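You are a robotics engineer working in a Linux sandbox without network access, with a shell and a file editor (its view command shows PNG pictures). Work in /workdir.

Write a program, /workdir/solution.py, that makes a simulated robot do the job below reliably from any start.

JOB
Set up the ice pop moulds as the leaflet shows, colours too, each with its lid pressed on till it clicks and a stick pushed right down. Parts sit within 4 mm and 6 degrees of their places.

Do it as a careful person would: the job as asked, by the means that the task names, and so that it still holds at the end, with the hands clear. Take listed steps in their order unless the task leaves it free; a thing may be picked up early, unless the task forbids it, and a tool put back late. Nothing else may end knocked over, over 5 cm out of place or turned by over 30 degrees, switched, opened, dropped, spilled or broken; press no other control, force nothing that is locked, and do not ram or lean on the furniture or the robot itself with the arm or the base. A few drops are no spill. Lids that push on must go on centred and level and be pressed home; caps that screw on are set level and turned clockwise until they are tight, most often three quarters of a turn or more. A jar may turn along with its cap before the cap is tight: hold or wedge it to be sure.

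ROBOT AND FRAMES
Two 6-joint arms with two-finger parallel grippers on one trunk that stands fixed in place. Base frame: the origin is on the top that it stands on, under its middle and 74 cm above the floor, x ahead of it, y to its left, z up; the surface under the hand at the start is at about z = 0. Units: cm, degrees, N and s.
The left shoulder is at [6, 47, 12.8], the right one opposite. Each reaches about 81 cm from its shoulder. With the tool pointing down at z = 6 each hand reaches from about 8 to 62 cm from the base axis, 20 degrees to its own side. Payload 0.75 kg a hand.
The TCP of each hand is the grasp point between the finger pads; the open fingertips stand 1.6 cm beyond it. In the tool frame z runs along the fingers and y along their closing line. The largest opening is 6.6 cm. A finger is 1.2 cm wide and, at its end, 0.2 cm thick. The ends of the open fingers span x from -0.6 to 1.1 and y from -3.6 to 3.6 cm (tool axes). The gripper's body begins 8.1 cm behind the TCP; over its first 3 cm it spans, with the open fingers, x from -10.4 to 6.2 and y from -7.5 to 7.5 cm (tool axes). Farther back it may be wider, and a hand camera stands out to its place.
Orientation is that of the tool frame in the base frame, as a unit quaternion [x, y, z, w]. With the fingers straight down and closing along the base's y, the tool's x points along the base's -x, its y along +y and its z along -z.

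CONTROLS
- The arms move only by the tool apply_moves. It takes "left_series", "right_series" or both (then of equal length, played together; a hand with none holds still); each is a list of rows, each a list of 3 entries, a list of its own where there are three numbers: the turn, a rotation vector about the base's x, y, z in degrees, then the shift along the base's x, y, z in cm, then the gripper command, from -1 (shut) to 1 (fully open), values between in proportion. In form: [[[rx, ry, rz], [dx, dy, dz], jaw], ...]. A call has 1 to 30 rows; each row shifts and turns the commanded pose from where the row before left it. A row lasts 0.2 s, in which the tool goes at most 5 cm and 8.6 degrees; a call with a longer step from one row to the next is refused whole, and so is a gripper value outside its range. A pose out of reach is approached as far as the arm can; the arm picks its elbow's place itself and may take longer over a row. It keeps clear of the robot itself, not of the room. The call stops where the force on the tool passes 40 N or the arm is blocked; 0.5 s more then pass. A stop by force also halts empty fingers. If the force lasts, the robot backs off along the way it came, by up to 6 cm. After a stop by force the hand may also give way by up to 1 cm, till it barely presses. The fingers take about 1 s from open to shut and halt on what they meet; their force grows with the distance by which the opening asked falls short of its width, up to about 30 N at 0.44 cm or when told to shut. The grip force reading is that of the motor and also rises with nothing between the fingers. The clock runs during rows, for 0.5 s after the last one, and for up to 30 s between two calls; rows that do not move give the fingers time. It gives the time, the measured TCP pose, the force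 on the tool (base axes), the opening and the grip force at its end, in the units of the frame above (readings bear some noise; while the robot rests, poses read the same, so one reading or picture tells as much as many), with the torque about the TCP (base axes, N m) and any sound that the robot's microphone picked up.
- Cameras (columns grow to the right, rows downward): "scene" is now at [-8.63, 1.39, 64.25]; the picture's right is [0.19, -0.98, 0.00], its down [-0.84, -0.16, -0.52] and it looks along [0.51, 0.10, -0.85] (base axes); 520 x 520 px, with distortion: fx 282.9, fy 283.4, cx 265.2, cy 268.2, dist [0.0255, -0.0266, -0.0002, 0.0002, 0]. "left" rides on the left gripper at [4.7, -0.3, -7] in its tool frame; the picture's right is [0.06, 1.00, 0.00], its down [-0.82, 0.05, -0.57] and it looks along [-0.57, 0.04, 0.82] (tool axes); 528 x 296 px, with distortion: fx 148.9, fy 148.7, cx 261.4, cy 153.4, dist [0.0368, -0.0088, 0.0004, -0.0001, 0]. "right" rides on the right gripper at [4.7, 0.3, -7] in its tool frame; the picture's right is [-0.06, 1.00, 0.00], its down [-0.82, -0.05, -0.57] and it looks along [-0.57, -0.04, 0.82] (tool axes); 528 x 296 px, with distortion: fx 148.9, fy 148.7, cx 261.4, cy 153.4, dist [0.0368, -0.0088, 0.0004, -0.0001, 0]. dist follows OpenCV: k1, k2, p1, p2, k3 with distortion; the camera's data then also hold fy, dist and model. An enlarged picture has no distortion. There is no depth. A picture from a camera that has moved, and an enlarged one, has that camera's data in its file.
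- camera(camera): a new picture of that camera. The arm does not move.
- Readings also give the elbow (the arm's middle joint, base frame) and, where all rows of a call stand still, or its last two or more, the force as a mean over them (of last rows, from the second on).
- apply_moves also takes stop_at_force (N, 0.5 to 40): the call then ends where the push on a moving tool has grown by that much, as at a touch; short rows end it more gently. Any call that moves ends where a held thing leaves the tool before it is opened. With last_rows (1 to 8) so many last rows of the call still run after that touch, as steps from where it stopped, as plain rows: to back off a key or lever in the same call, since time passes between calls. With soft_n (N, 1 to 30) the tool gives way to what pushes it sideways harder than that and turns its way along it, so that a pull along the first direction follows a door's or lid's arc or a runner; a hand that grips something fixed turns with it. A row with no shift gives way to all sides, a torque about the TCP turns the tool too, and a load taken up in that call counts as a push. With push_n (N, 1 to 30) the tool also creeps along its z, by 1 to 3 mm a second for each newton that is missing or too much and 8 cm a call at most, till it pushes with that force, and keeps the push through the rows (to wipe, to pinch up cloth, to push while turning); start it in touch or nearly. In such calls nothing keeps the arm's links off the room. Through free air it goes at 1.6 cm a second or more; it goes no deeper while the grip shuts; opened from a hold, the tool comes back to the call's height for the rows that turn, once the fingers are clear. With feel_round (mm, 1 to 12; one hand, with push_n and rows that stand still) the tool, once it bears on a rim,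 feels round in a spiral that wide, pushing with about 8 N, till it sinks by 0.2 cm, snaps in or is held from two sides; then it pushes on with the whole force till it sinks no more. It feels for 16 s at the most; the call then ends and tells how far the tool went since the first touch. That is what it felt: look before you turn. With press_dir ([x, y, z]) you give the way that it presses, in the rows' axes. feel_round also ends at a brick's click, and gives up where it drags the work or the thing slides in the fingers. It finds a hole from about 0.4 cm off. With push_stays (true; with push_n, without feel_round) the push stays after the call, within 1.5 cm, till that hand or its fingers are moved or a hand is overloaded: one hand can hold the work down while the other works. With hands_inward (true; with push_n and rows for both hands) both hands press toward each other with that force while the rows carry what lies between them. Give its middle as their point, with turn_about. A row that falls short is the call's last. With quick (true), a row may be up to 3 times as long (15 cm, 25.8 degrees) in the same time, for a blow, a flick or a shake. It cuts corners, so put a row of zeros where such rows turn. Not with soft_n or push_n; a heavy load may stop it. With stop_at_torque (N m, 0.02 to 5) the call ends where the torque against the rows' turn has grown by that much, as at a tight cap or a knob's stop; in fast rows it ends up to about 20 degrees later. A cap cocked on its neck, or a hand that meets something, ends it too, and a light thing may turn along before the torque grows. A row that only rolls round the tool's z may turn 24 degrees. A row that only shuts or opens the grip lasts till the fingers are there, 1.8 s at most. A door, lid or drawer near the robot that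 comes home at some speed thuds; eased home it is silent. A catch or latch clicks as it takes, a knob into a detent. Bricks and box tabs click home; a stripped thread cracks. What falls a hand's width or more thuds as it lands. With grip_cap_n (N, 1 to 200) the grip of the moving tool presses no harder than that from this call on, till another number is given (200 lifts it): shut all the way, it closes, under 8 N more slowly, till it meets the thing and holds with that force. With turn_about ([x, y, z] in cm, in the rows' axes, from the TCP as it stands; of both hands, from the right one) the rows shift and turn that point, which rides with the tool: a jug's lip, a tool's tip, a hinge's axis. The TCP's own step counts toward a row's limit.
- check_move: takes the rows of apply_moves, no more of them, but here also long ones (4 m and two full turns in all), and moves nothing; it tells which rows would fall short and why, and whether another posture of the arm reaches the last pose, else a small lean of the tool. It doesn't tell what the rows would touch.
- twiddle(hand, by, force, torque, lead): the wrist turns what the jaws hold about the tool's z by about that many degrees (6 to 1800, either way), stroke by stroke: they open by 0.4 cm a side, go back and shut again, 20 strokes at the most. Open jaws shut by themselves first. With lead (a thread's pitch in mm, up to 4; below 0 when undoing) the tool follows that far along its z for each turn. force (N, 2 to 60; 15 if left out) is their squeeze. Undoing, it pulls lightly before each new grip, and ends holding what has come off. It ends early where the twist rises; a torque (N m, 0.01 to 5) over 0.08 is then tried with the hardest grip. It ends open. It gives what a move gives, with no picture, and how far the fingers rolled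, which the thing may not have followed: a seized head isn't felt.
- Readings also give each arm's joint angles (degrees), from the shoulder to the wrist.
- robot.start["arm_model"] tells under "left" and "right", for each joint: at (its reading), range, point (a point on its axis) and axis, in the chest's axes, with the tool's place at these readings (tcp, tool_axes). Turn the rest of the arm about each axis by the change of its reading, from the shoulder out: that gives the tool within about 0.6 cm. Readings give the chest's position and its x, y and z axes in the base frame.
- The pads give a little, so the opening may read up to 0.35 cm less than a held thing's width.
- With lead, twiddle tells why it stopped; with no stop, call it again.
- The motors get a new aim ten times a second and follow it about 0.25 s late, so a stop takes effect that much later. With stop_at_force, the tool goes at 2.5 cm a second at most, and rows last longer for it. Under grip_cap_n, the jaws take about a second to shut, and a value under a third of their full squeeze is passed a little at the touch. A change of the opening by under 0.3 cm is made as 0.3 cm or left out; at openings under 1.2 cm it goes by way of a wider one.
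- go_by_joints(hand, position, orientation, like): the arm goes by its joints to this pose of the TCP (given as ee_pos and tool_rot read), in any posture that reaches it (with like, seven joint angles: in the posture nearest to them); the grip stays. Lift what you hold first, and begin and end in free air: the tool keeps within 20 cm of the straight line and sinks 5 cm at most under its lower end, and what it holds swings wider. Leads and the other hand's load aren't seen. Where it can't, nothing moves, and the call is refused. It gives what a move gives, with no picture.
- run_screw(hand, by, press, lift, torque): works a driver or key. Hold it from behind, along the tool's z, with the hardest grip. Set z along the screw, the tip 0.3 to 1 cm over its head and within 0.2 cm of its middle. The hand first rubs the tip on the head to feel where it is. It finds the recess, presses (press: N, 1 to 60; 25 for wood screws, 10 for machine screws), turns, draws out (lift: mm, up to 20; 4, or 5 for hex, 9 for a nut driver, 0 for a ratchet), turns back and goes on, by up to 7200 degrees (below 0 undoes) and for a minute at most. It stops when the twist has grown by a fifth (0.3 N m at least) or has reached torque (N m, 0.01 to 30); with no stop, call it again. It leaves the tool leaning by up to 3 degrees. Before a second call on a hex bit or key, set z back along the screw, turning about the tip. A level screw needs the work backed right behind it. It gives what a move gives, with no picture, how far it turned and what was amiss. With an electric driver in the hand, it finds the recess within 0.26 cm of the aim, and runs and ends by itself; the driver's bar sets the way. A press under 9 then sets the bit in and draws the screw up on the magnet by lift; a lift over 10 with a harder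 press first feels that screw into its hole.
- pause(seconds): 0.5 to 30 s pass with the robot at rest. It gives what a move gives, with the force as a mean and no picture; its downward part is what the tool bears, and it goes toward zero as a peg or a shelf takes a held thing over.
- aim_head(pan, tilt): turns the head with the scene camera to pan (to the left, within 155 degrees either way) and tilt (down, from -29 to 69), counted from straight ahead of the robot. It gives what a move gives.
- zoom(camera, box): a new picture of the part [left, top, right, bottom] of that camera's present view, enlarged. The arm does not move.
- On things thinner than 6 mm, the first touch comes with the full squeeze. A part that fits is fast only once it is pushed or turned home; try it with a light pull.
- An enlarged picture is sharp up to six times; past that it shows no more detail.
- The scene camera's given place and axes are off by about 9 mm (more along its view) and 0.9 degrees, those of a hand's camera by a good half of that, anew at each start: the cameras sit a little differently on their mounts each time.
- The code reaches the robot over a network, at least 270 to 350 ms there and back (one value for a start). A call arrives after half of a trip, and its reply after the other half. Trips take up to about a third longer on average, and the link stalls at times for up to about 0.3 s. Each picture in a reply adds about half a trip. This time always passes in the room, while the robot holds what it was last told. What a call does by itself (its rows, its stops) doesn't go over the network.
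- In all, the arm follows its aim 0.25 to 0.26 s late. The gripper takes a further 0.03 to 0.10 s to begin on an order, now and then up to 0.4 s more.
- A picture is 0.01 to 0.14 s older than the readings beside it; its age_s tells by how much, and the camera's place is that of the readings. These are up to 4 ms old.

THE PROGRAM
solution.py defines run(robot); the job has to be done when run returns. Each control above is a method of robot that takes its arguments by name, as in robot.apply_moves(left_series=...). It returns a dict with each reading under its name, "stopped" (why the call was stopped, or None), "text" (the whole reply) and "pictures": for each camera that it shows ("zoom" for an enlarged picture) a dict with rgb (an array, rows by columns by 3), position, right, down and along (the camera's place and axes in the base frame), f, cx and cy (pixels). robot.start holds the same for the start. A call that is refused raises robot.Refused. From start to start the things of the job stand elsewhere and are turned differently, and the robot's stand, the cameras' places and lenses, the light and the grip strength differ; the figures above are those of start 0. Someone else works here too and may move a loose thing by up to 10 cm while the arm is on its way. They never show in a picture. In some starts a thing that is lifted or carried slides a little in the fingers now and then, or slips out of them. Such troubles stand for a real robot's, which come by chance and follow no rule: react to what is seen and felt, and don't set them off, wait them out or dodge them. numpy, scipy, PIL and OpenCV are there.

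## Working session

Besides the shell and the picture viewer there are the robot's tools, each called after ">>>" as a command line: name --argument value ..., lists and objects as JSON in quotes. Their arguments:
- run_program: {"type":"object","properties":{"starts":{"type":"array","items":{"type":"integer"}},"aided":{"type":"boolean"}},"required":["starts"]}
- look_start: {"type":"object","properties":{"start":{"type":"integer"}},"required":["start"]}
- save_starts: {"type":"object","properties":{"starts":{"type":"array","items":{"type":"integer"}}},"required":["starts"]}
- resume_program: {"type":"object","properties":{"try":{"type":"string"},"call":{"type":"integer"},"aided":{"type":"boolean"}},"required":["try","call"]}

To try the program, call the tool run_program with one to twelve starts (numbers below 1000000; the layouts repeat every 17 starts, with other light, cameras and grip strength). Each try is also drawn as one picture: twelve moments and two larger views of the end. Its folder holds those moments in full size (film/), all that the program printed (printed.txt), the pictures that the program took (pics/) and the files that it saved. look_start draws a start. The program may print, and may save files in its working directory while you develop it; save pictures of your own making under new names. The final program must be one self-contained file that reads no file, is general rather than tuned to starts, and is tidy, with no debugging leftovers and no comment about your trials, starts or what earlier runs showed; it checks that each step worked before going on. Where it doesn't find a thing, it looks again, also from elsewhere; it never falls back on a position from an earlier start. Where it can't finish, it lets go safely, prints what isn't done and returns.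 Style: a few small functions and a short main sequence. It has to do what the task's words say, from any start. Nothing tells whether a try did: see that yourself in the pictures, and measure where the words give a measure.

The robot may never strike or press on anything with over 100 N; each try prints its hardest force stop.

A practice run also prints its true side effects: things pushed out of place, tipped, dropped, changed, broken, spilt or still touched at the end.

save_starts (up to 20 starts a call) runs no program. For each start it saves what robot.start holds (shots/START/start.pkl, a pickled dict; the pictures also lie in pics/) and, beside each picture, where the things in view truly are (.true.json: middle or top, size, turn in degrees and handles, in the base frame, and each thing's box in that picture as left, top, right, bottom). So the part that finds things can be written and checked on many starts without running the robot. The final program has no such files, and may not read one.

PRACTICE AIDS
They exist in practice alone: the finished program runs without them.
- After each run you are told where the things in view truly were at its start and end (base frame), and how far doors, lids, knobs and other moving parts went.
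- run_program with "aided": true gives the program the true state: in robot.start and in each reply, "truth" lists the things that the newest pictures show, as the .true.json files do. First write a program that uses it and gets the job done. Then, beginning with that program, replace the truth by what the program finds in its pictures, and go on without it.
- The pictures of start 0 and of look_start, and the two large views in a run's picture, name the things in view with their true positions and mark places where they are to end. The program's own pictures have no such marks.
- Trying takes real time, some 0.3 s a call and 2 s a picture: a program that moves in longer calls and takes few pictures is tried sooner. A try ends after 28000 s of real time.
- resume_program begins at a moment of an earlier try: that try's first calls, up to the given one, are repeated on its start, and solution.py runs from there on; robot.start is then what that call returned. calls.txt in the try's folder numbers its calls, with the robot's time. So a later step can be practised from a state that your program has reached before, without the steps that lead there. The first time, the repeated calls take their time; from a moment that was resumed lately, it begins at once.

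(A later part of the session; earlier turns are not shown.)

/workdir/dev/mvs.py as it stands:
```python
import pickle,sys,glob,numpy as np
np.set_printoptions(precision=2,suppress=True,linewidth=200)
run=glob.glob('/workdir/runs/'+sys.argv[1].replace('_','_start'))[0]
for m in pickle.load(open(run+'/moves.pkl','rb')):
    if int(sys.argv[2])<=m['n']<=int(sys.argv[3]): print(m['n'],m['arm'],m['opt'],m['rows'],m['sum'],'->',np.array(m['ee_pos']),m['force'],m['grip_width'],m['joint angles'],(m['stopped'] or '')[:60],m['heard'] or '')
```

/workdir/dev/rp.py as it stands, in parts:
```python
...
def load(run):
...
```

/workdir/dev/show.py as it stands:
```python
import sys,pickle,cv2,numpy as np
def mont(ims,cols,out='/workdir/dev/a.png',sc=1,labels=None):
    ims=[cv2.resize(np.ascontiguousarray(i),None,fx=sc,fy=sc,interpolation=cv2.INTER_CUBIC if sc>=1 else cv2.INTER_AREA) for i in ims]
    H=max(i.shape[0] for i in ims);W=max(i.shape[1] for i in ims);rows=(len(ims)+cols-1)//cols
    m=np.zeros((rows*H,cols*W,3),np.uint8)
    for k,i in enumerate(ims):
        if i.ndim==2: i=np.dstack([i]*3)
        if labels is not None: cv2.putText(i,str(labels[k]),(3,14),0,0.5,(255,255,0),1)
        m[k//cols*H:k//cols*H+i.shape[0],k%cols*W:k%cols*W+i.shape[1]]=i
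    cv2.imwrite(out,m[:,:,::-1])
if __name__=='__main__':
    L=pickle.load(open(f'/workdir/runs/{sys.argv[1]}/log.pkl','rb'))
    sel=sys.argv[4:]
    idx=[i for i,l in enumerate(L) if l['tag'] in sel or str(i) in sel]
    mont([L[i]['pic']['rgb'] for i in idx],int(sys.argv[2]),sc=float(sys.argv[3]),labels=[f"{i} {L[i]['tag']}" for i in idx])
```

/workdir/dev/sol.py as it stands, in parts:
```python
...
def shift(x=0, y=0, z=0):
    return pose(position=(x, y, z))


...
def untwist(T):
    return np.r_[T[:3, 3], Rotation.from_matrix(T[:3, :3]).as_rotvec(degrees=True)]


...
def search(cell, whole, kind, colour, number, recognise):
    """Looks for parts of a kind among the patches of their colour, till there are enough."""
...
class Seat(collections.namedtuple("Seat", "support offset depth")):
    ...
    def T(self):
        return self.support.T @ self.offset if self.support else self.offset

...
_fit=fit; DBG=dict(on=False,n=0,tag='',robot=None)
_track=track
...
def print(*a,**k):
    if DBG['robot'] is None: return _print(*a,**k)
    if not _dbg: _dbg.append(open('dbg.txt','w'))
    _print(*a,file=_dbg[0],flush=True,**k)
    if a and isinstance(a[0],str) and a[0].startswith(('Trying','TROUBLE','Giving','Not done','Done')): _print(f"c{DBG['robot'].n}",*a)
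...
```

```bash
cd /workdir; f=runs/030_start403/dbg.txt; n=$(grep -n "Trying" $f | head -1 | cut -d: -f1); sed -n "$((n-62)),$((n+60))p" $f | grep -v "still there" | cut -c1-150
```

```text
   down 2.3 True [-0.01  0.15  2.27  0.3   0.2   0.11] [ 0.7 -0.2  1.5]
   down 0.3 True [ 0.12 -0.    0.36 -0.05  0.12  0.06] [ 0.2 -0.7  1.6]
   home [ 0.01 -0.03 -0.13 -0.11  0.22  0.07]
   fit#20 c178 standx3 ok 0.99 n 137 tries 1 [ 0.01  0.   -0.02  0.   -0.01 -0.05]
   fit#21 c178 mouldx1 ok 0.98 n 133 tries 1 [-0.08 -0.05 -0.09  0.14 -0.1   0.28]
   inspect True [-0.08 -0.05 -0.09  0.14 -0.1   0.28]
CARRY pink mould c 178 t 313.8
plan pink mould left 0.0 2.6 0.0 blue holder
   fit#22 c180 mouldx1 ok 1.00 n 209 tries 1 [-0.05  0.   -0.03  0.09  0.07  0.37]
   fit#23 c182 mouldx1 ok 1.00 n 247 tries 1 [ 0.02  0.04 -0.02  0.02  0.04 -0.18]
   width 2.44 [0.3 0.  2.8] [-0.1   0.11  0.17  0.12 -0.52  0.24]
   fit#24 c188 mouldx1 ok 0.98 n 221 tries 1 [-0.2   0.03 -1.04  0.16  0.94 -0.1 ]
   fit#25 c190 standx4 ok 0.94 n 104 tries 1 [-0.03 -0.02  0.01 -0.01  0.01  0.02]
   fit#26 c192 standx4 ok 0.95 n 107 tries 1 [-0.01  0.03 -0.01 -0.01  0.    0.02]
   over [-0.11 -0.02  5.06 -0.06  0.26  0.03]
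   down 3.0999999999999996 True [ 0.08 -0.04  3.07 -0.1  -0.31  0.05] [ 0.  -1.3  1.8]
   down 2.3 True [ 0.02 -0.03  2.34  0.01  0.16  0.22] [ 0.6 -0.4  1.4]
   !! c 196 stopped in row 5 (left hand): the force on the tool changed by as much as was asked; the commanded pose now li None
   down 0.3 True [-0.02 -0.02  0.46  0.02  0.16 -0.08] [-0.2 -1.7  2.1]
   home [-0.08  0.07  0.45  0.28  0.19 -0.24]
   fit#27 c202 mouldx1 ok 0.97 n 253 tries 1 [ 0.02  0.03 -0.05  0.06 -2.64  0.04]
   fit#28 c204 standx4 ok 0.96 n 108 tries 1 [-0.02  0.01  0.01 -0.01  0.   -0.13]
   fit#29 c206 standx4 ok 0.95 n 105 tries 1 [-0.01 -0.01  0.01 -0.01  0.01 -0.03]
   over [ 0.    0.07  4.89  0.2  -0.01 -0.05]
   down 3.0999999999999996 True [-0.14  0.08  3.32  0.15  0.09  0.06] [-0.3 -1.4  2.6]
   down 2.3 True [ 0.06 -0.04  2.34 -0.24 -0.15  0.07] [ 0.5 -1.2  0.4]
   down 0.3 True [ 0.04  0.09  0.47 -0.01 -0.29  0.09] [0.1 0.4 7.4]
   home [-0.03  0.08  0.48  0.09 -0.23  0.09]
   fit#30 c216 mouldx1 ok 0.97 n 253 tries 1 [ 0.02  0.02 -0.   -0.08 -1.83  0.23]
   fit#31 c218 standx4 ok 0.95 n 95 tries 1 [ 0.01  0.   -0.02 -0.01 -0.    0.05]
   fit#32 c220 standx4 ok 0.97 n 94 tries 1 [ 0.   -0.01  0.02 -0.01  0.01 -0.03]
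   over [-0.02  0.04  5.15  0.03 -0.02 -0.08]
   down 3.0999999999999996 True [ 0.08 -0.13  3.02 -0.25 -0.21  0.1 ] [0.2 0.3 1.5]
   down 2.3 True [0.01 0.07 2.27 0.14 0.04 0.1 ] [ 0.8 -1.4  1.7]
   down 0.3 True [-0.1   0.05  0.5   0.12  0.29  0.12] [0.6 1.8 5.1]
   home [-0.19  0.06  0.52  0.1   0.55  0.12]
   fit#33 c230 mouldx1 ok 0.97 n 253 tries 1 [ 0.01  0.02 -0.01 -0.12 -0.19  0.4 ]
   fit#34 c232 standx4 ok 0.97 n 116 tries 1 [-0.03 -0.01 -0.01 -0.01  0.    0.03]
   fit#35 c234 standx4 ok 0.97 n 110 tries 1 [ 0.03  0.01  0.02 -0.01 -0.   -0.01]
   over [ 0.01 -0.03  5.05 -0.03 -0.02  0.14]
   down 3.0999999999999996 True [ 0.1   0.07  3.14  0.26 -0.25  0.16] [0.2 0.1 2. ]
   down 2.3 True [ 0.07  0.02  2.45  0.1  -0.21  0.07] [ 0.3 -0.8  0.7]
   down 0.3 True [ 0.16 -0.15  0.45 -0.53 -0.07  0.03] [0.  0.2 8.8]
   home [ 0.16 -0.15  0.45 -0.53 -0.07  0.03]
   fit#36 c244 mouldx1 ok 0.96 n 243 tries 1 [ 0.04  0.02 -0.   -0.2  -5.66  0.34]
   fit#37 c246 standx4 ok 0.97 n 94 tries 1 [-0.01 -0.01 -0.02 -0.01 -0.    0.02]
   fit#38 c248 standx4 ok 0.97 n 105 tries 1 [-0.01  0.01 -0.01 -0.01 -0.   -0.02]
   over [ 0.03 -0.01  5.04 -0.07  0.19 -0.02]
   down 3.0999999999999996 True [0.05 0.08 3.17 0.1  0.15 0.15] [-0.7 -0.3  0.6]
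   down 2.3 True [-0.02  0.01  2.31 -0.11  0.29  0.17] [1.  0.3 2.5]
   down 0.3 True [-0.02 -0.01  0.55 -0.04 -0.48  0.09] [0.1 0.4 6.6]
   home [-0.03 -0.01  0.56  0.06 -0.42  0.09]
   fit#39 c258 mouldx1 ok 0.97 n 247 tries 1 [ 0.1   0.02 -0.55  0.07 -1.82 -0.06]
   fit#40 c260 standx4 ok 0.96 n 94 tries 1 [ 0.    0.01  0.02 -0.02 -0.    0.04]
   fit#41 c262 standx4 ok 0.95 n 104 tries 1 [ 0.02  0.   -0.01 -0.01 -0.   -0.  ]
   over [-0.01  0.01  5.2   0.18  0.03  0.21]
   down 3.0999999999999996 True [-0.01  0.02  3.08  0.17  0.02 -0.03] [0.6 0.5 1.2]
   down 2.3 True [ 0.06 -0.09  2.38 -0.23 -0.22 -0.08] [ 0.  -0.4  1.4]
   !! c 266 stopped in row 5 (left hand): the force on the tool changed by as much as was asked; the commanded pose now li None
   !! c 267 stopped in row 2 (left hand): the force on the tool changed by as much as was asked; the commanded pose now li None
   down 0.3 False [-0.1   0.02  1.1  -0.01  0.31  0.01] [ 0.  -0.6  2.6]
   home [-0.06  0.01  1.1  -0.05  0.16  0.01]
Trying again: the pink mould does not go into its place.
   fit#42 c276 mouldx1 ok 0.95 n 245 tries 1 [-0.    0.03 -0.    0.27 -0.61 -0.17]
   group blue holder [-0.03  0.04  0.02 -0.01  0.05  0.  ]
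   made out wood stick 162 0.73 [ 50.28 -17.62   8.75] [-0.03  0.01  1.  ] 0
   MADE 1 c 311 (array([ 50.28, -17.62,   8.75]), array([-0.03,  0.01,  1.  ]), -95, True, 0) cpu 10.1
   TRUTH ice pop stick [50.6, -16.5, 6.3] -95.0 1
   stock {'leaflet': 1, 'stand': 1, 'mould': 6, 'lid': 6, 'rack': 1, 'holder': 1, 'stick': 6} missing []
CARRY pink mould c 311 t 550.7
plan pink mould left 0.0 2.6 0.0 blue holder
   fit#43 c315 mouldx1 ok 1.00 n 193 tries 1 [ 0.16 -0.    0.   -0.09 -0.15 -0.53]
   fit#44 c317 mouldx1 ok 1.00 n 239 tries 1 [-0.01  0.01 -0.01 -0.   -0.05  0.02]
   width 2.47 [ 0.6  0.6 -0.6] [ 0.04 -0.1  -0.19  0.11 -0.06 -0.02]
   fit#45 c326 mouldx1 ok 0.98 n 236 tries 1 [-0.08  0.01 -0.04 -0.67  0.28  0.23]
   fit#46 c328 standx4 ok 0.97 n 118 tries 1 [ 0.01  0.04 -0.    0.01 -0.   -0.01]
   fit#47 c330 standx4 ok 0.96 n 123 tries 1 [ 0.02  0.   -0.01  0.01 -0.    0.01]
   over [-0.    0.01  4.97 -0.05  0.17  0.33]
   down 3.0999999999999996 True [ 0.06  0.06  3.27  0.1   0.13 -0.06] [-0.6  0.1  2.2]
   down 2.3 True [ 0.01 -0.03  2.37 -0.12  0.27 -0.05] [ 0.1 -1.4  0.3]
   down 0.3 True [-0.13  0.02  0.28 -0.07  0.17  0.06] [-0.2  0.   1.5]
   home [-0.09  0.01 -0.11  0.05 -0.02  0.13]
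   fit#48 c339 standx4 ok 0.94 n 140 tries 1 [-0.02 -0.03  0.   -0.03  0.01 -0.04]
   fit#49 c339 mouldx1 ok 1.00 n 140 tries 1 [ 0.04  0.07 -0.08 -0.17  0.06  0.29]
   inspect True [ 0.04  0.07 -0.08 -0.17  0.06  0.29]
CARRY yellow mould c 339 t 614.4
plan yellow mould left 0.11 2.6 0.04 blue holder
   fit#50 c341 mouldx1 ok 0.95 n 215 tries 1 [-0.02  0.05 -0.09  0.09  0.01  0.1 ]
   fit#51 c343 mouldx1 ok 0.95 n 237 tries 1 [-0.01 -0.    0.01  0.07  0.03  0.03]
   width 2.44 [1.  0.1 5.1] [-0.13 -0.    0.14 -0.13 -0.19  0.12]
   fit#52 c349 mouldx1 ok 0.96 n 240 tries 1 [-0.14  0.02  0.02 -0.15  0.18  0.16]
   fit#53 c351 standx5 ok 0.95 n 229 tries 1 [ 0.03 -0.03 -0.09  0.15  0.05 -0.  ]
   fit#54 c353 standx5 ok 0.96 n 230 tries 1 [-0.02  0.02  0.01  0.13  0.03  0.02]
   over [-0.05  0.06  4.75 -0.02  0.14 -0.02]
   down 3.0999999999999996 True [-0.08  0.09  3.17  0.39  0.12  0.02] [ 1.3 -1.4  0.5]
   down 2.3 True [ 0.02 -0.18  2.37 -0.25 -0.14 -0.  ] [ 1.8 -4.3  0.7]
   down 0.3 True [ 0.12 -0.14  0.88 -0.26 -0.56 -0.14] [0.7 0.  1.2]
   home [ 0.02  0.   -0.11  0.04 -0.37 -0.21]
   fit#55 c364 standx5 ok 0.94 n 211 tries 1 [-0.02 -0.02  0.02 -0.06 -0.08  0.12]
   fit#56 c364 mouldx1 ok 0.98 n 133 tries 1 [-0.12 -0.02 -0.08 -0.04 -0.16  0.  ]
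   inspect True [-0.12 -0.02 -0.08 -0.04 -0.16  0.  ]
CARRY pink mould c 364 t 662.4
plan pink mould left 1.17 2.6 0.0 blue holder
   fit#57 c366 mouldx1 ok 1.00 n 211 tries 1 [ 0.1  -0.   -0.06  0.07  0.05  0.08]
   fit#58 c368 mouldx1 ok 1.00 n 249 tries 1 [-0.    0.01  0.01  0.02  0.11 -0.08]
   width 2.44 [ 1.  -0.5  3.9] [-0.01 -0.07  0.19  0.   -0.31 -0.12]
```

```bash
cd /workdir/runs/030_start400; python3 - <<'EOF'
import cv2,numpy as np
ims=[cv2.imread(f'f{n:03d}.jpg') for n in (57,59,63,65,77,85)]
ims=[cv2.resize(i,None,fx=1.4,fy=1.4) for i in ims]
cv2.imwrite('/workdir/dev/a.png',np.vstack([np.hstack(ims[i:i+2]) for i in (0,2,4)]))
EOF
f=dbg.txt; n=$(grep -n "Trying" $f | head -1 | cut -d: -f1); sed -n "$((n+1)),$((n+60))p" $f | grep -v "still there" | cut -c1-150; grep -n "inspect" $f | head -8
```

```text
   fit#87 c341 lidx1 ok 0.99 n 217 tries 1 [-0.01  0.03 -0.01 -0.    0.03  0.12]
   !! c 343 stopped in row 5 (left hand): the force on the tool changed by as much as was asked; the commanded pose now li None
   group blue holder [ 0.21 -0.03  0.02  0.    0.03  0.54]
   stock {'leaflet': 1, 'stand': 1, 'lid': 6, 'rack': 1, 'holder': 1, 'mould': 6, 'stick': 6} missing []
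CARRY white lid c 365 t 657.2
plan white lid right 0.89 1.3 0.64 pink mould
   fit#88 c368 lidx1 ok 1.00 n 162 tries 1 [ 0.03 -0.05 -0.02  0.02 -0.01  0.07]
   fit#89 c370 lidx1 ok 1.00 n 228 tries 1 [ 0.01  0.01 -0.02  0.1  -0.01 -0.01]
   width 1.29 [ 3.   1.9 -0.4] [ 0.08  0.07  0.05 -0.16  0.13 -0.  ]
   fit#90 c380 standx9 ok 0.75 n 227 tries 1 [-0.08  0.09  0.07  0.11 -0.07  0.33]
   fit#91 c380 lidx1 ok 0.99 n 125 tries 1 [-0.01  0.01 -0.08 -0.07 -0.55  0.19]
   fit#92 c382 standx9 ok 0.71 n 194 tries 11 [ 0.02 -0.01 -0.04 -0.01  0.01  0.05]
   fit#93 c382 lidx1 ok 0.99 n 124 tries 1 [ 0.    0.01 -0.   -0.06 -0.01  0.22]
   over [ 0.09 -0.05  0.45 -0.08  0.19  0.05]
   press 8 [ 0.2  -0.02  0.42  0.64 -1.    0.21] [1.3 4.  8.2] 
   press 14 [ 0.31  0.26  0.36  1.71 -1.91  0.17] [-0.2  2.1 12.6] 
   press 20 [ 0.51  0.4   0.29  2.48 -2.99  0.23] [-1.6 -0.1 17.6] 
   !! c 388  snap
   press 25 [ 0.66  0.51  0.16  2.8  -4.2   0.59] [-2.6 -3.2 25.7] snap
   fit#94 c394 standx10 ok 0.58 n 252 tries 11 [ 0.11  0.23 -0.17 -0.32 -0.17 -0.96]
   fit#95 c394 lidx1 ok 0.99 n 178 tries 1 [ 0.17  0.04  0.33 -0.45 -0.4   0.83]
   inspect True [ 0.17  0.04  0.33 -0.45 -0.4   0.83]
CARRY white lid c 394 t 720.3
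plan white lid left 0.64 1.3 0.64 pink mould
   fit#96 c398 lidx1 ok 1.00 n 236 tries 1 [ 0.02 -0.14  0.08 -0.03  0.01 -0.03]
   fit#97 c400 lidx1 ok 0.99 n 285 tries 1 [ 0.01  0.02 -0.04 -0.06  0.05  0.02]
   width 1.29 [-3.1  6.2  0.4] [ 0.04 -0.13  0.03  0.37  0.36  0.09]
   fit#98 c410 standx10 ok 0.72 n 265 tries 1 [-0.14  0.22  0.19  0.41  0.05  0.62]
   fit#99 c410 lidx1 ok 0.92 n 113 tries 1 [ 0.16  0.03 -0.06 -0.2  -0.34  0.18]
   fit#100 c412 standx10 ok 0.75 n 264 tries 1 [ 0.01  0.   -0.    0.36  0.03 -0.06]
   fit#101 c412 lidx1 ok 0.93 n 112 tries 1 [ 0.    0.03  0.   -0.17  0.13  0.17]
   over [ 0.   -0.03  1.19  0.27 -0.23 -0.02]
   press 8 [ 0.02  0.04  0.06  0.41 -0.01 -0.25] [-2.   1.1  7.7] 
   !! c 416  snap
   press 14 [ 0.06  0.05 -0.05  0.55 -0.05 -0.04] [-1.5  1.6 16.1] snap
   fit#102 c420 standx11 ok 0.82 n 419 tries 1 [-0.01 -0.05 -0.03  0.58 -0.07 -0.18]
   fit#103 c420 lidx1 ok 1.00 n 159 tries 1 [ 0.   -0.23  0.04  0.07 -0.25  0.06]
   inspect True [ 0.   -0.23  0.04  0.07 -0.25  0.06]
CARRY white lid c 420 t 776.6
plan white lid right 0.2 1.3 0.16 yellow mould
   fit#104 c424 lidx1 ok 0.98 n 245 tries 1 [ 0.1  -0.09 -0.04 -0.05 -0.13  0.07]
   fit#105 c426 lidx1 ok 1.00 n 271 tries 1 [ 0.03 -0.02  0.02  0.08  0.04 -0.04]
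   width 1.29 [-0.6  0.6  3. ] [ 0.    0.09  0.1  -0.39 -0.25 -0.26]
   fit#106 c434 standx11 ok 0.88 n 184 tries 1 [-0.03 -0.02  0.17 -0.12  0.02  0.17]
   fit#107 c434 lidx1 ok 0.91 n 110 tries 1 [-0.05  0.01 -0.03  0.   -0.09  0.16]
   fit#108 c436 standx11 ok 0.86 n 205 tries 1 [ 0.05 -0.   -0.02 -0.05 -0.09 -0.09]
   fit#109 c436 lidx1 ok 0.92 n 109 tries 1 [ 0.01  0.01 -0.   -0.01 -0.23  0.17]
   over [-0.1  -0.08  0.35 -0.64  0.62  0.34]
43:   inspect True [-0.15 -0.07  0.09  0.09  0.04 -0.04]
67:   inspect True [-0.04 -0.04 -0.11  0.15 -0.2  -0.03]
83:   inspect True [-0.03 -0.09 -0.1   0.24 -0.12 -0.03]
99:   inspect True [-0.08  0.04 -0.08  0.05 -0.37 -0.01]
115:   inspect True [-0.14  0.11 -0.09 -0.08 -0.06  0.28]
131:   inspect True [-0.08  0.11 -0.05 -0.23 -0.32  0.13]
147:   inspect True [-0.12  0.11 -0.12 -0.4  -0.12  0.58]
164:   inspect True [ 0.18  0.13  0.   -0.07 -0.03 -1.39]
```

View /workdir/dev/a.png

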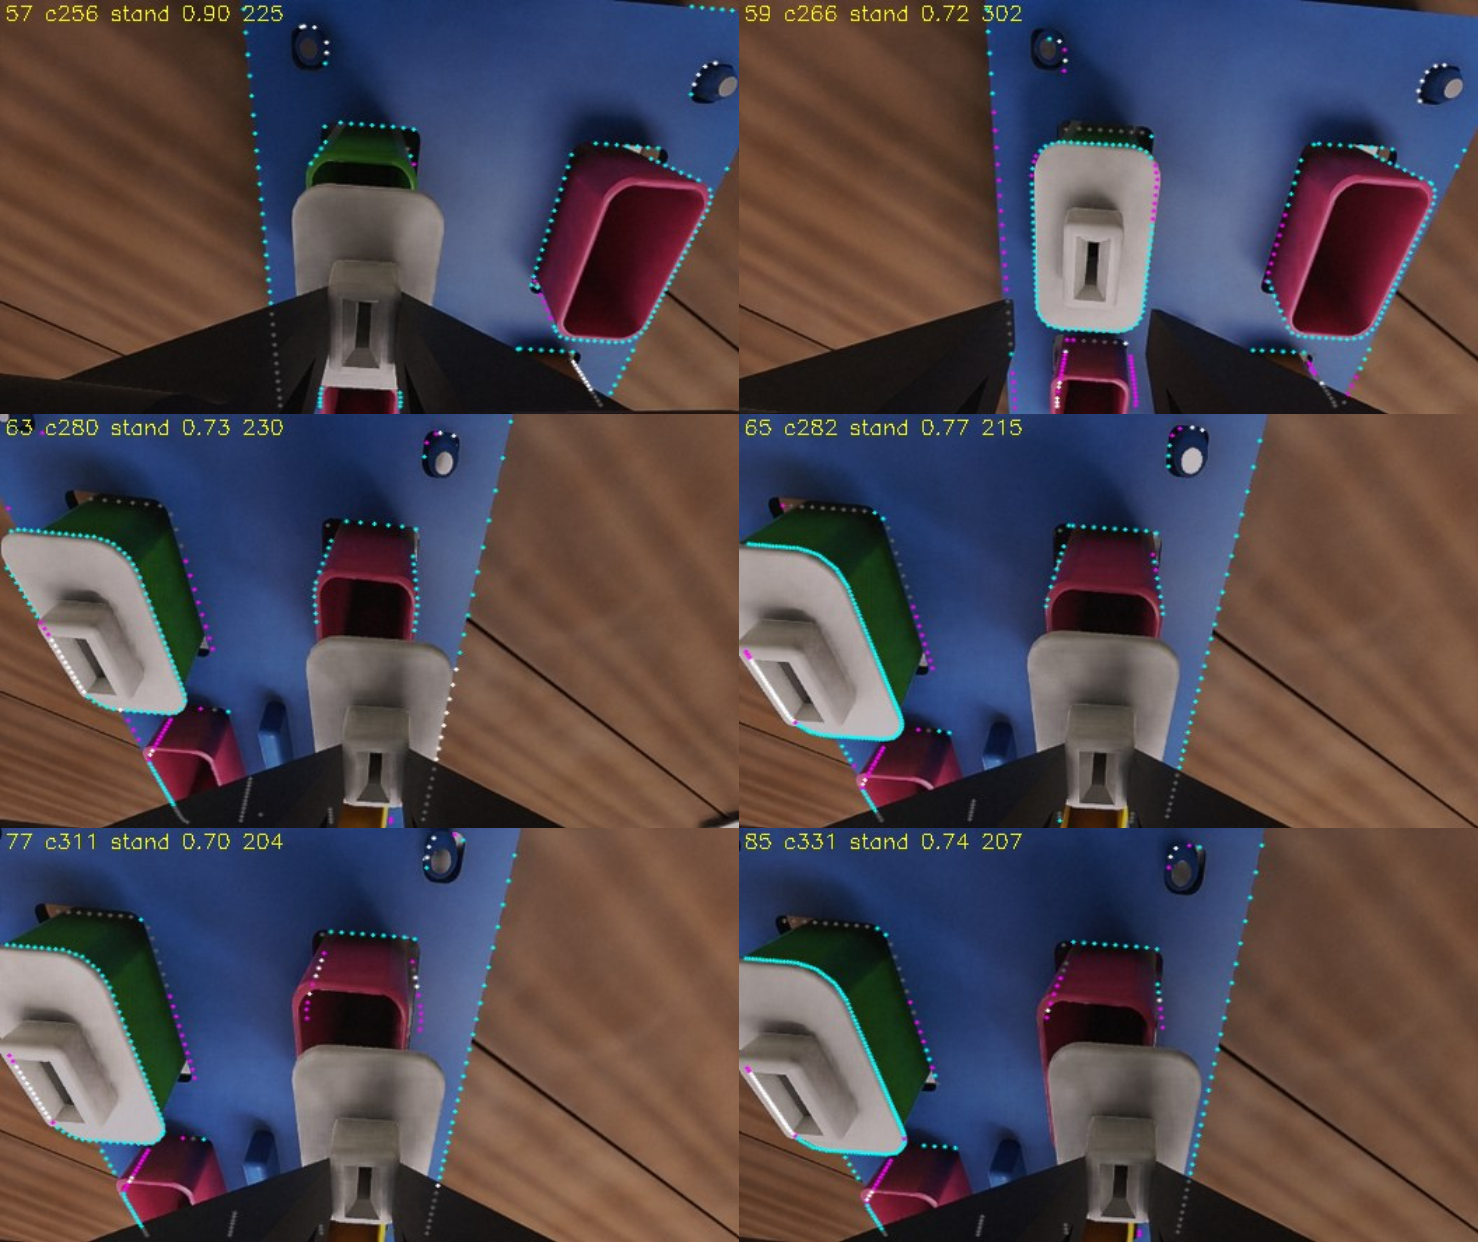

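```bash
cd /workdir/dev; cat > u1.py <<'EOF'
from rp import *
import glob
rows=[]
for run in sorted(glob.glob('/workdir/runs/030_*'))[int(sys.argv[1])::2]:
    name=run.split('/')[-1]; F=load(name); out=''
    for k,f in F.items():
        g=F.get(k+1)
        if f['tag']=='lid' and f['parts'][0].kind=='stand' and g and g['parts'][0].kind=='lid' and g['sigma'][0]==.3 and g['sigma'][1]==.1:
            lid=g['parts'][0]; oth=g['others']; m=min((p for p in oth if p.kind=='mould'),key=lambda p:norm(p.T[:2,3]-lid.T[:2,3]))
            T0=m.T.copy(); sh=[]
            ok=sol._track(g['views'],[m],[.05,.05,.02,1.3,.6,.7],oth+[lid],least=.65)
            r=sol._fit(g['views'],[m],m.T,[1e-4]*6,[6],oth+[lid])
            d=untwist(inv(T0@shift(z=6.6))@m.T@shift(z=6.6)); rows.append(np.r_[ok,r.share,r.count,d])
            if not ok or norm(d[:2])>.13: out+=f"\n  {k} {ok} {r.share:.2f} {r.count:.0f} {d}"
    print(name,out,flush=True)
rows=np.array(rows); print(len(rows),rows.mean(0),rows.std(0))
EOF
python3 u1.py 0 > /tmp/a.txt 2>&1 & python3 u1.py 1 > /tmp/b.txt 2>&1; wait; cat /tmp/a.txt /tmp/b.txt
```

```text
030_start400 
  57 False 0.88 15 [ 0. -0.  0.  0.  0.  0.]
  67 True 0.95 36 [ 0.05  0.22 -0.   -1.71  0.28  0.09]
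  69 True 0.94 32 [ 0.05  0.24 -0.   -1.94  0.28  0.11]
  73 True 0.86 29 [ 0.05  0.13 -0.   -1.17  0.29  0.03]
  75 True 0.95 42 [ 0.03  0.26 -0.   -2.07  0.14  0.09]
  77 True 0.95 39 [ 0.04  0.27 -0.   -2.21  0.18  0.09]
  79 True 0.91 38 [ 0.02  0.16 -0.   -1.32  0.12  0.07]
  81 True 0.80 29 [ 0.06  0.17 -0.   -1.44  0.34  0.  ]
  83 True 0.90 41 [ 0.03  0.15  0.   -1.3   0.19 -0.01]
  85 True 0.88 30 [ 0.05  0.15 -0.   -1.36  0.3   0.01]
  90 True 0.81 35 [ 0.16  0.19 -0.   -1.57  0.94 -0.01]
  92 True 0.74 22 [ 0.18  0.17 -0.   -1.57  1.02 -0.03]
  98 True 0.93 41 [ 0.09 -0.11 -0.    1.    0.49  0.05]
  106 False 0.70 14 [ 0. -0.  0. -0.  0.  0.]
  108 False 0.62 11 [-0.  0.  0. -0.  0. -0.]
  114 False 0.86 17 [-0. -0.  0. -0.  0.  0.]
  116 False 0.74 7 [ 0.  0.  0. -0.  0.  0.]
  122 False 0.66 3 [ 0. -0.  0.  0.  0.  0.]
  124 False 0.79 1 [ 0. -0. -0. -0.  0.  0.]
030_start402 
  82 False 0.96 12 [-0.  0.  0. -0. -0. -0.]
  88 False 0.79 8 [-0. -0.  0.  0.  0.  0.]
  90 False 0.54 4 [ 0. -0.  0.  0. -0.  0.]
  96 False 0.78 15 [ 0.  0. -0. -0. -0. -0.]
  98 False 0.81 15 [-0. -0. -0. -0. -0.  0.]
  104 False 0.00 0 [-0. -0.  0.  0. -0. -0.]
  106 False 0.00 0 [-0. -0.  0.  0.  0. -0.]
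030_start404 
  60 False 0.76 9 [-0.  0. -0. -0. -0. -0.]
  68 False 0.80 7 [-0.  0.  0.  0.  0.  0.]
  74 True 0.65 33 [ 0.24  0.79 -0.01 -5.26  0.11  0.83]
  76 False 0.00 0 [ 0. -0.  0.  0.  0.  0.]
  78 True 0.67 31 [ 0.25  0.8  -0.01 -5.38  0.17  0.76]
  80 True 0.62 29 [ 0.24  0.79 -0.01 -5.28  0.14  0.83]
  82 True 0.69 37 [ 0.23  0.78 -0.01 -5.25  0.07  0.73]
  84 True 0.68 33 [ 0.24  0.79 -0.01 -5.29  0.11  0.75]
  90 False 0.23 4 [ 0.  0.  0. -0. -0. -0.]
  92 False 0.49 9 [-0.  0.  0. -0.  0.  0.]
  94 True 0.95 26 [-0.1  -0.09 -0.    0.74 -0.55 -0.  ]
  96 False 0.72 12 [-0.  0. -0. -0. -0. -0.]
030_start406 
  52 False 0.48 6 [0. 0. 0. 0. 0. 0.]
  54 False 0.41 5 [ 0. -0.  0.  0.  0. -0.]
  62 False 0.57 12 [ 0. -0.  0. -0.  0. -0.]
030_start408 
  55 False 0.66 11 [ 0.  0.  0. -0.  0.  0.]
  57 False 0.90 4 [ 0. -0.  0.  0. -0. -0.]
  83 True 0.93 20 [-0.03 -0.13  0.09 -0.32  0.33 -0.36]
  85 False 0.27 5 [-0. -0.  0.  0.  0. -0.]
  99 False 0.83 10 [-0. -0.  0. -0. -0.  0.]
  101 False 0.77 2 [ 0. -0.  0.  0. -0. -0.]
  109 False 0.67 7 [-0. -0.  0.  0. -0.  0.]
030_start410 
  57 False 0.98 6 [0. 0. 0. 0. 0. 0.]
  63 False 0.71 13 [-0.  0. -0. -0. -0.  0.]
  65 False 0.92 5 [-0. -0.  0.  0. -0.  0.]
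  89 False 0.70 9 [-0.  0. -0. -0. -0.  0.]
  95 False 0.62 11 [ 0.  0.  0.  0. -0.  0.]
  97 False 0.70 11 [-0.  0.  0. -0.  0. -0.]
96 [ 0.64  0.8  23.5   0.02  0.06 -0.   -0.41  0.06  0.04] [ 0.48  0.21 13.95  0.06  0.19  0.01  1.29  0.23  0.18]
030_start401 
  76 False 0.71 10 [ 0. -0. -0.  0.  0.  0.]
  78 False 0.54 7 [-0.  0.  0. -0. -0. -0.]
  84 False 0.62 8 [ 0. -0.  0. -0. -0.  0.]
  86 False 0.72 5 [-0.  0.  0. -0. -0.  0.]
030_start403 
  81 False 0.80 9 [-0.  0. -0.  0. -0.  0.]
  83 False 0.92 2 [-0. -0. -0. -0.  0.  0.]
  89 False 0.75 10 [ 0.  0.  0. -0. -0.  0.]
  91 False 0.00 0 [0. 0. 0. 0. 0. 0.]
  97 False 0.54 8 [ 0. -0. -0.  0.  0.  0.]
  99 False 0.58 3 [ 0. -0.  0. -0.  0.  0.]
  105 False 0.69 5 [-0. -0. -0. -0.  0. -0.]
  107 False 0.95 3 [-0. -0.  0. -0. -0. -0.]
  113 False 0.00 0 [-0.  0.  0.  0.  0. -0.]
  115 False 0.00 0 [-0. -0.  0. -0. -0. -0.]
030_start405 
  62 False 0.00 0 [-0.  0. -0. -0.  0.  0.]
  68 False 0.77 6 [ 0. -0. -0.  0. -0.  0.]
  70 False 0.77 5 [ 0.  0.  0.  0. -0.  0.]
  78 False 0.94 8 [ 0. -0. -0.  0.  0.  0.]
  84 False 0.96 14 [ 0. -0.  0.  0.  0. -0.]
  86 False 0.96 14 [ 0. -0. -0.  0.  0. -0.]
  92 False 0.79 14 [ 0.  0.  0. -0.  0.  0.]
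  94 False 0.76 13 [ 0. -0.  0.  0.  0.  0.]
030_start407 
  55 False 0.90 14 [-0. -0. -0. -0. -0.  0.]
  57 False 0.72 4 [ 0. -0.  0.  0.  0.  0.]
  63 False 0.61 7 [ 0. -0. -0.  0.  0. -0.]
  65 False 0.61 2 [-0. -0. -0.  0. -0.  0.]
  71 False 0.90 15 [-0. -0.  0.  0. -0. -0.]
  73 False 0.91 10 [ 0.  0.  0. -0.  0. -0.]
  81 False 0.46 10 [-0. -0.  0.  0. -0.  0.]
030_start409 
  93 False 0.87 15 [-0.  0.  0. -0. -0. -0.]
  95 False 0.85 14 [-0. -0.  0.  0. -0. -0.]
030_start411 
  52 False 0.60 4 [-0.  0. -0. -0.  0. -0.]
  54 False 0.60 4 [-0. -0.  0.  0. -0. -0.]
  69 False 0.70 15 [-0. -0.  0. -0. -0. -0.]
  71 False 0.79 13 [-0. -0.  0. -0. -0. -0.]
  77 False 0.98 14 [ 0. -0. -0.  0. -0. -0.]
  79 False 0.99 11 [-0.  0.  0. -0. -0.  0.]
  87 False 0.39 5 [-0. -0. -0. -0. -0. -0.]
  93 False 0.40 8 [ 0. -0. -0.  0.  0. -0.]
74 [ 0.47  0.79 21.47  0.   -0.   -0.    0.04  0.01 -0.01] [ 0.5   0.24 19.04  0.02  0.03  0.    0.2   0.12  0.03]
```

```bash
cd /workdir/runs; python3 - <<'EOF'
import glob,re,numpy as np
np.set_printoptions(precision=2,suppress=True,linewidth=200)
I={};H={};fails=0;n=0;first=[]
for f in sorted(glob.glob('02[2-5]_*/dbg.txt')+glob.glob('030_*/dbg.txt')):
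    kind=None;p8=False
    for l in open(f):
        if l.startswith('CARRY'): kind=l.split()[2]; p8=True
        v=re.search(r'\[([^\]]*)\]',l)
        if l.startswith('   inspect True'): I.setdefault(kind,[]).append(np.array(v[1].split(),float))
        if l.startswith('   home'): H.setdefault(kind,[]).append(np.array(v[1].split(),float))
        if l.startswith('   press 8') and p8: first.append((float(v[1].split()[2]),f[:12])); p8=False
for name,D in (('inspect',I),('home',H)):
    for k,a in D.items():
        a=np.array(a); print(name,k,len(a),'z pct',np.percentile(a[:,2],[0,1,5,50,95,99,100]))
print(len(first),[x for x in first if x[0]>.3])
EOF
```

```text
inspect holder 44 z pct [-0.01 -0.01  0.01  0.08  0.15  0.17  0.18]
inspect mould 257 z pct [-0.13 -0.13 -0.13 -0.07 -0.01  0.02  0.05]
inspect lid 248 z pct [-0.1  -0.07 -0.03  0.05  0.14  0.21  0.33]
inspect stick 257 z pct [-0.3  -0.17 -0.13 -0.02  0.09  0.15  0.22]
home holder 45 z pct [-0.09 -0.09 -0.05  0.06  0.18  0.46  0.66]
home mould 266 z pct [-0.49 -0.3  -0.21 -0.13  0.01  0.75  1.99]
home stick 259 z pct [-0.53 -0.33 -0.19  0.02  0.16  0.34  1.15]
249 [(0.61, '022_start215'), (0.5, '023_start238'), (0.53, '023_start238'), (0.57, '023_start238'), (0.32, '023_start239'), (0.53, '023_start239'), (0.65, '023_start243'), (0.59, '023_start245'), (0.56, '023_start251'), (0.52, '023_start251'), (0.39, '024_start244'), (0.44, '024_start247'), (0.51, '024_start247'), (0.37, '024_start247'), (0.48, '024_start302'), (0.52, '024_start302'), (0.41, '024_start303'), (0.67, '024_start304'), (0.59, '024_start305'), (0.31, '025_start242'), (0.62, '025_start244'), (0.37, '025_start247'), (0.76, '030_start400'), (0.42, '030_start400'), (0.44, '030_start404'), (0.72, '030_start404'), (0.31, '030_start407'), (0.6, '030_start407'),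 (0.55, '030_start408')]
```

```bash
cd /workdir/runs/030_start404; python3 - <<'EOF'
import cv2,numpy as np
ims=[cv2.imread(f'f{n:03d}.jpg') for n in (74,76,78,84,86,88)]
cv2.imwrite('/workdir/dev/a.png',np.vstack([np.hstack(ims[i:i+2]) for i in (0,2,4)]))
EOF
a=$(grep -n "fit#72 " dbg.txt | cut -d: -f1); sed -n "$((a-2)),$((a+44))p" dbg.txt | cut -c1-120
```

```text
CARRY white lid c 302 t 589.4
plan white lid right 0.02 1.3 0.0 yellow mould
   fit#72 c304 lidx1 ok 1.00 n 154 tries 1 [-0.02 -0.    0.07 -0.01 -0.   -0.01]
   fit#73 c306 lidx1 ok 1.00 n 222 tries 1 [ 0.02  0.03 -0.01 -0.04  0.01  0.06]
   width 1.28 [0.1 0.9 6.2] [ 0.07  0.02  0.02 -0.01  0.2   0.25]
   fit#74 c313 standx10 ok 0.85 n 266 tries 1 [ 0.07  0.04  0.19  0.06 -0.12 -0.11]
   fit#75 c313 lidx1 ok 0.97 n 123 tries 1 [-0.03  0.    0.03  0.03 -0.65 -0.17]
   fit#76 c315 standx10 ok 0.87 n 255 tries 1 [-0.   -0.   -0.05  0.23 -0.01  0.15]
   fit#77 c315 lidx1 ok 0.92 n 108 tries 1 [-0.    0.    0.01  0.07 -0.03 -0.14]
   over [-0.    0.05  1.1  -0.03  0.36 -0.39]
   press 8 [-0.49 -0.08  0.44  0.46  1.5   0.37] [1.4 4.1 9.6] 
   press 14 [-0.5  -0.07  0.4   0.87  2.06  0.25] [ 0.5  0.1 14.4] 
   press 20 [-0.54  0.03  0.35  1.03  2.72  0.23] [-0.6 -3.7 20.3] 
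   press 25 [-0.57  0.12  0.29  1.27  2.96  0.21] [-0.9 -6.2 26.7] 
   press 30 [-0.67  0.18  0.16  1.52  3.52  0.19] [-1.7 -7.6 30. ] 
   press 30 [-0.74  0.2   0.04  1.52  3.85  0.26] [-1.9 -6.7 30.8] 
   fit#78 c327 standx10 ok 0.86 n 260 tries 1 [ 0.06 -0.03  0.1   0.08 -0.11 -0.42]
   fit#79 c327 lidx1 ok 0.97 n 118 tries 1 [-0.1  -0.   -0.31  0.25  0.26 -0.39]
   fit#80 c329 standx10 ok 0.87 n 263 tries 1 [-0.02  0.02 -0.08  0.23  0.02  0.21]
   fit#81 c329 lidx1 ok 0.92 n 106 tries 1 [-0.   -0.01 -0.03  0.24  0.3  -0.26]
   over [-0.03  0.06  1.21 -0.18  0.03 -0.2 ]
   !! c 331 stopped in row 6 (right hand): the force on the tool changed by as much as was asked; the commanded pose now
   press 8 [-0.38  0.05  0.44  0.72  1.08  0.22] [1.5 4.5 8.7] 
   press 14 [-0.46  0.06  0.39  1.13  2.13  0.17] [ 0.4  3.1 13.6] 
   press 20 [-0.5   0.08  0.35  1.21  2.7   0.23] [-1.  -2.4 20.6] 
   press 25 [-0.51  0.09  0.32  1.54  3.19  0.21] [-2.2 -4.9 26.6] 
   press 30 [-0.58  0.14  0.23  1.78  3.43  0.28] [-3.1 -8.5 31.8] 
   press 30 [-0.58  0.15  0.23  1.7   3.51  0.28] [-2.5 -7.7 31. ] 
   fit#82 c343 standx10 ok 0.83 n 247 tries 1 [ 0.01 -0.02  0.11  0.04 -0.06 -0.15]
   fit#83 c343 lidx1 ok 0.97 n 117 tries 1 [-0.04 -0.   -0.08  0.23  0.18 -0.46]
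   fit#84 c345 standx10 ok 0.85 n 252 tries 1 [-0.03  0.02 -0.08  0.21  0.05  0.17]
   fit#85 c345 lidx1 ok 0.94 n 109 tries 1 [ 0.   -0.   -0.01  0.22 -0.03 -0.48]
   over [-0.    0.07  1.06 -0.16  0.1  -0.09]
   !! c 347 stopped in row 5 (right hand): the force on the tool changed by as much as was asked; the commanded pose now
   press 8 [-0.15 -0.05  0.05  0.5   0.57  0.17] [0.7 3.3 8.6] 
   press 14 [-0.27 -0.01 -0.03  0.66  1.39  0.22] [ 1.2  3.1 14.4] 
   !! c 350  snap
   press 20 [-0.35 -0.08 -0.13  0.99  2.2   0.26] [-1.   0.2 18.9] snap
   fit#86 c354 standx11 ok 0.66 n 296 tries 11 [ 0.05 -0.06 -0.04  0.05 -0.   -0.05]
   fit#87 c354 lidx1 ok 0.97 n 152 tries 1 [ 0.18  0.15  0.03 -0.17 -0.02  0.73]
   inspect True [ 0.18  0.15  0.03 -0.17 -0.02  0.73]
CARRY white lid c 354 t 685.3
plan white lid right 0.49 1.3 0.16 pink mould
   fit#88 c358 lidx1 ok 1.00 n 182 tries 1 [ 0.06 -0.02  0.09 -0.    0.09  0.05]
   fit#89 c360 lidx1 ok 1.00 n 249 tries 1 [-0.01  0.05 -0.01 -0.05  0.11 -0.14]
   width 1.28 [0.5 0.8 2.9] [-0.    0.    0.17  0.04 -0.3  -0.11]
   fit#90 c366 standx11 ok 0.85 n 326 tries 1 [-0.05 -0.03  0.07 -0.34  0.05 -0.46]
```

View /workdir/dev/a.png

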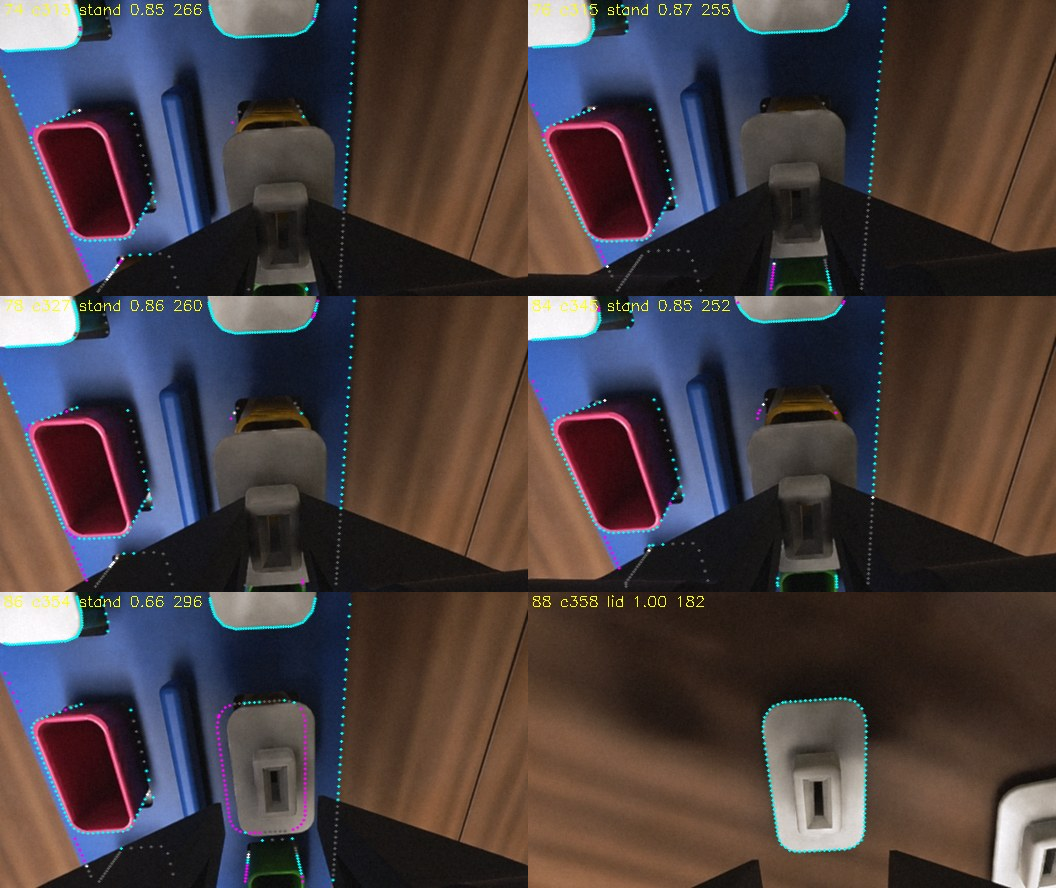

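```bash
cd /workdir/dev; python3 mvs.py 030_404 312 319 | cut -c1-200;  python3 mvs.py 030_404 328 332 | cut -c1-200; python3 mvs.py 030_404 344 348| cut -c1-200; python3 mvs.py 030_400 279 287| cut -c1-200; cat > u2.py <<'EOF'
import pickle,glob,numpy as np
np.set_printoptions(precision=2,suppress=True,linewidth=200)
R=[]
for run in sorted(glob.glob('/workdir/runs/02[3-5]_*')+glob.glob('/workdir/runs/030_*')):
    M=pickle.load(open(run+'/moves.pkl','rb'))
    for a,b,c in zip(M,M[1:],M[2:]):
        if c['opt'].get('push_n')==8 and b['opt'].get('stop_at_force')==5:
            p=[np.array(m['ee_pos']) for m in (a,b,c)]
            R.append([np.hypot(*(p[1]-p[0])[:2]),(p[1]-p[0])[2],np.hypot(*(p[2]-p[1])[:2]),(p[2]-p[1])[2],np.hypot(*(p[2]-p[0])[:2]),bool(b['stopped'])])
R=np.array(R); print(len(R)); print(np.percentile(R,[5,25,50,75,90,97,100],axis=0))
EOF
python3 u2.py
```

```text
312 right {} 15 [ 7.27 21.38  0.97] -> [24.13  5.6  13.24] [-1.4, -7.3, -2.0] 1.28 [71.6, 42.9, 0.0, 42.4, -1.6, 91.9, 158.4]  
314 right {} 3 [-0.65  0.01 -0.68] -> [23.78  5.75 11.48] [1.9, 8.0, 0.7] 1.28 [72.0, 42.5, 0.0, 46.5, -1.7, 88.1, 158.8]  
316 right {} 1 [ 0.53 -0.31 -0.03] -> [23.92  5.56 11.47] [2.2, 6.8, 0.7] 1.28 [71.8, 41.0, 0.0, 49.3, -1.7, 85.9, 159.2]  
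317 right {'stop_at_force': 5} 5 [-0.43  0.18 -1.73] -> [23.93  5.71 11.15] [1.0, 2.2, 1.8] 1.28 [71.9, 41.0, 0.0, 49.9, -1.9, 84.8, 158.9]  
318 right {'push_n': 8, 'press_dir': [0, 0, -1]} 6 [0 0 0] -> [23.76  5.99 10.83] [1.4, 4.1, 9.6] 1.28 [72.1, 40.7, 0.0, 51.1, -1.9, 83.0, 158.9]  
319 right {'push_n': 14, 'press_dir': [0, 0, -1]} 6 [0 0 0] -> [23.75  5.98 10.79] [0.5, 0.1, 14.4] 1.28 [72.1, 40.2, 0.0, 52.2, -1.9, 81.8, 158.9]  
328 right {} 3 [-0.41  0.13 -1.42] -> [23.95  5.64 11.94] [-0.9, -3.2, -0.9] 1.28 [72.0, 41.8, 0.0, 46.9, -2.2, 88.0, 159.7]  
330 right {} 2 [-0.08  0.03 -0.77] -> [23.91  5.68 11.27] [0.6, 1.0, 1.0] 1.28 [72.1, 42.3, 0.0, 47.3, -2.4, 87.3, 159.7]  
331 right {'stop_at_force': 5} 6 [-0.03  0.01 -0.37] -> [23.84  5.76 10.56] [1.6, 3.0, 2.9] 1.28 [72.3, 42.3, 0.0, 48.7, -2.8, 85.9, 159.7] stopped in row 6 (right hand): the force on the tool changed
332 right {'push_n': 8, 'press_dir': [0, 0, -1]} 6 [0 0 0] -> [23.87  5.99 10.53] [1.5, 4.5, 8.7] 1.28 [72.4, 41.7, 0.0, 49.9, -2.8, 84.0, 159.7]  
344 right {} 4 [-0.49  0.18 -1.21] -> [23.9   5.46 12.26] [-0.1, 0.5, 0.7] 1.28 [72.1, 41.7, 0.0, 46.5, -2.6, 88.8, 159.8]  
346 right {} 3 [ 0.    0.07 -1.14] -> [23.91  5.51 11.07] [0.9, 2.0, 1.2] 1.28 [72.1, 41.7, 0.0, 48.7, -2.6, 86.4, 159.8]  
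347 right {'stop_at_force': 5} 5 [-0.05  0.03 -0.96] -> [23.76  5.37 10.16] [-1.5, -4.9, -1.7] 1.28 [72.3, 41.8, 0.0, 50.2, -2.9, 85.4, 159.9] stopped in row 5 (right hand): the force on the tool chan
348 right {'push_n': 8, 'press_dir': [0, 0, -1]} 6 [0 0 0] -> [23.78  5.65 10.07] [0.7, 3.3, 8.6] 1.28 [72.4, 41.4, 0.0, 51.3, -3.1, 83.5, 159.9]  
279 left {} 19 [-1.47 20.45  3.86] -> [30.38  9.22 13.39] [2.0, -2.4, 1.0] 1.29 [48.7, 21.3, 0.0, 81.0, 19.4, 82.0, -106.1]  
281 left {} 4 [-0.65  0.04 -0.86] -> [29.98  9.44 12.22] [2.9, -2.8, 0.2] 1.29 [49.4, 20.9, 0.0, 83.7, 18.5, 79.5, -106.9]  
283 left {} 3 [ 0.02 -0.05 -1.43] -> [29.79  9.43 11.79] [-0.2, 1.0, 0.8] 1.29 [49.8, 20.9, 0.0, 84.5, 18.0, 78.5, -106.6]  
284 left {} 2 [ 0.61 -0.05 -0.25] -> [29.83  9.37 11.14] [-3.1, 3.3, -0.3] 1.29 [49.8, 21.9, 0.0, 84.2, 18.0, 78.6, -106.6]  
285 left {} 1 [0.06 0.15 0.55] -> [30.07  9.48 11.15] [0.5, -1.3, -0.9] 1.29 [49.5, 21.9, 0.0, 84.2, 18.0, 78.6, -106.6]  
286 left {'stop_at_force': 5} 4 [-0.41 -0.21 -1.45] -> [30.11  9.25 11.07] [0.1, 1.2, 1.4] 1.29 [49.5, 21.8, 0.0, 84.4, 18.4, 77.7, -106.8] stopped in row 4 (left hand): the force on the tool changed 
287 left {'push_n': 8, 'press_dir': [0, 0, -1]} 6 [0 0 0] -> [30.2   9.08 11.03] [0.9, 0.9, 8.4] 1.29 [49.5, 21.7, 0.0, 84.7, 18.6, 76.9, -106.9]  
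268
[[ 0.02 -1.08  0.02 -0.43  0.05  0.  ]
 [ 0.06 -0.85  0.07 -0.13  0.11  0.  ]
 [ 0.11 -0.66  0.12 -0.06  0.16  0.  ]
 [ 0.16 -0.44  0.17 -0.03  0.25  1.  ]
 [ 0.22 -0.26  0.24 -0.02  0.34  1.  ]
 [ 0.29 -0.02  0.31 -0.    0.46  1.  ]
 [ 0.42  0.08  0.5   0.02  0.73  1.  ]]
```

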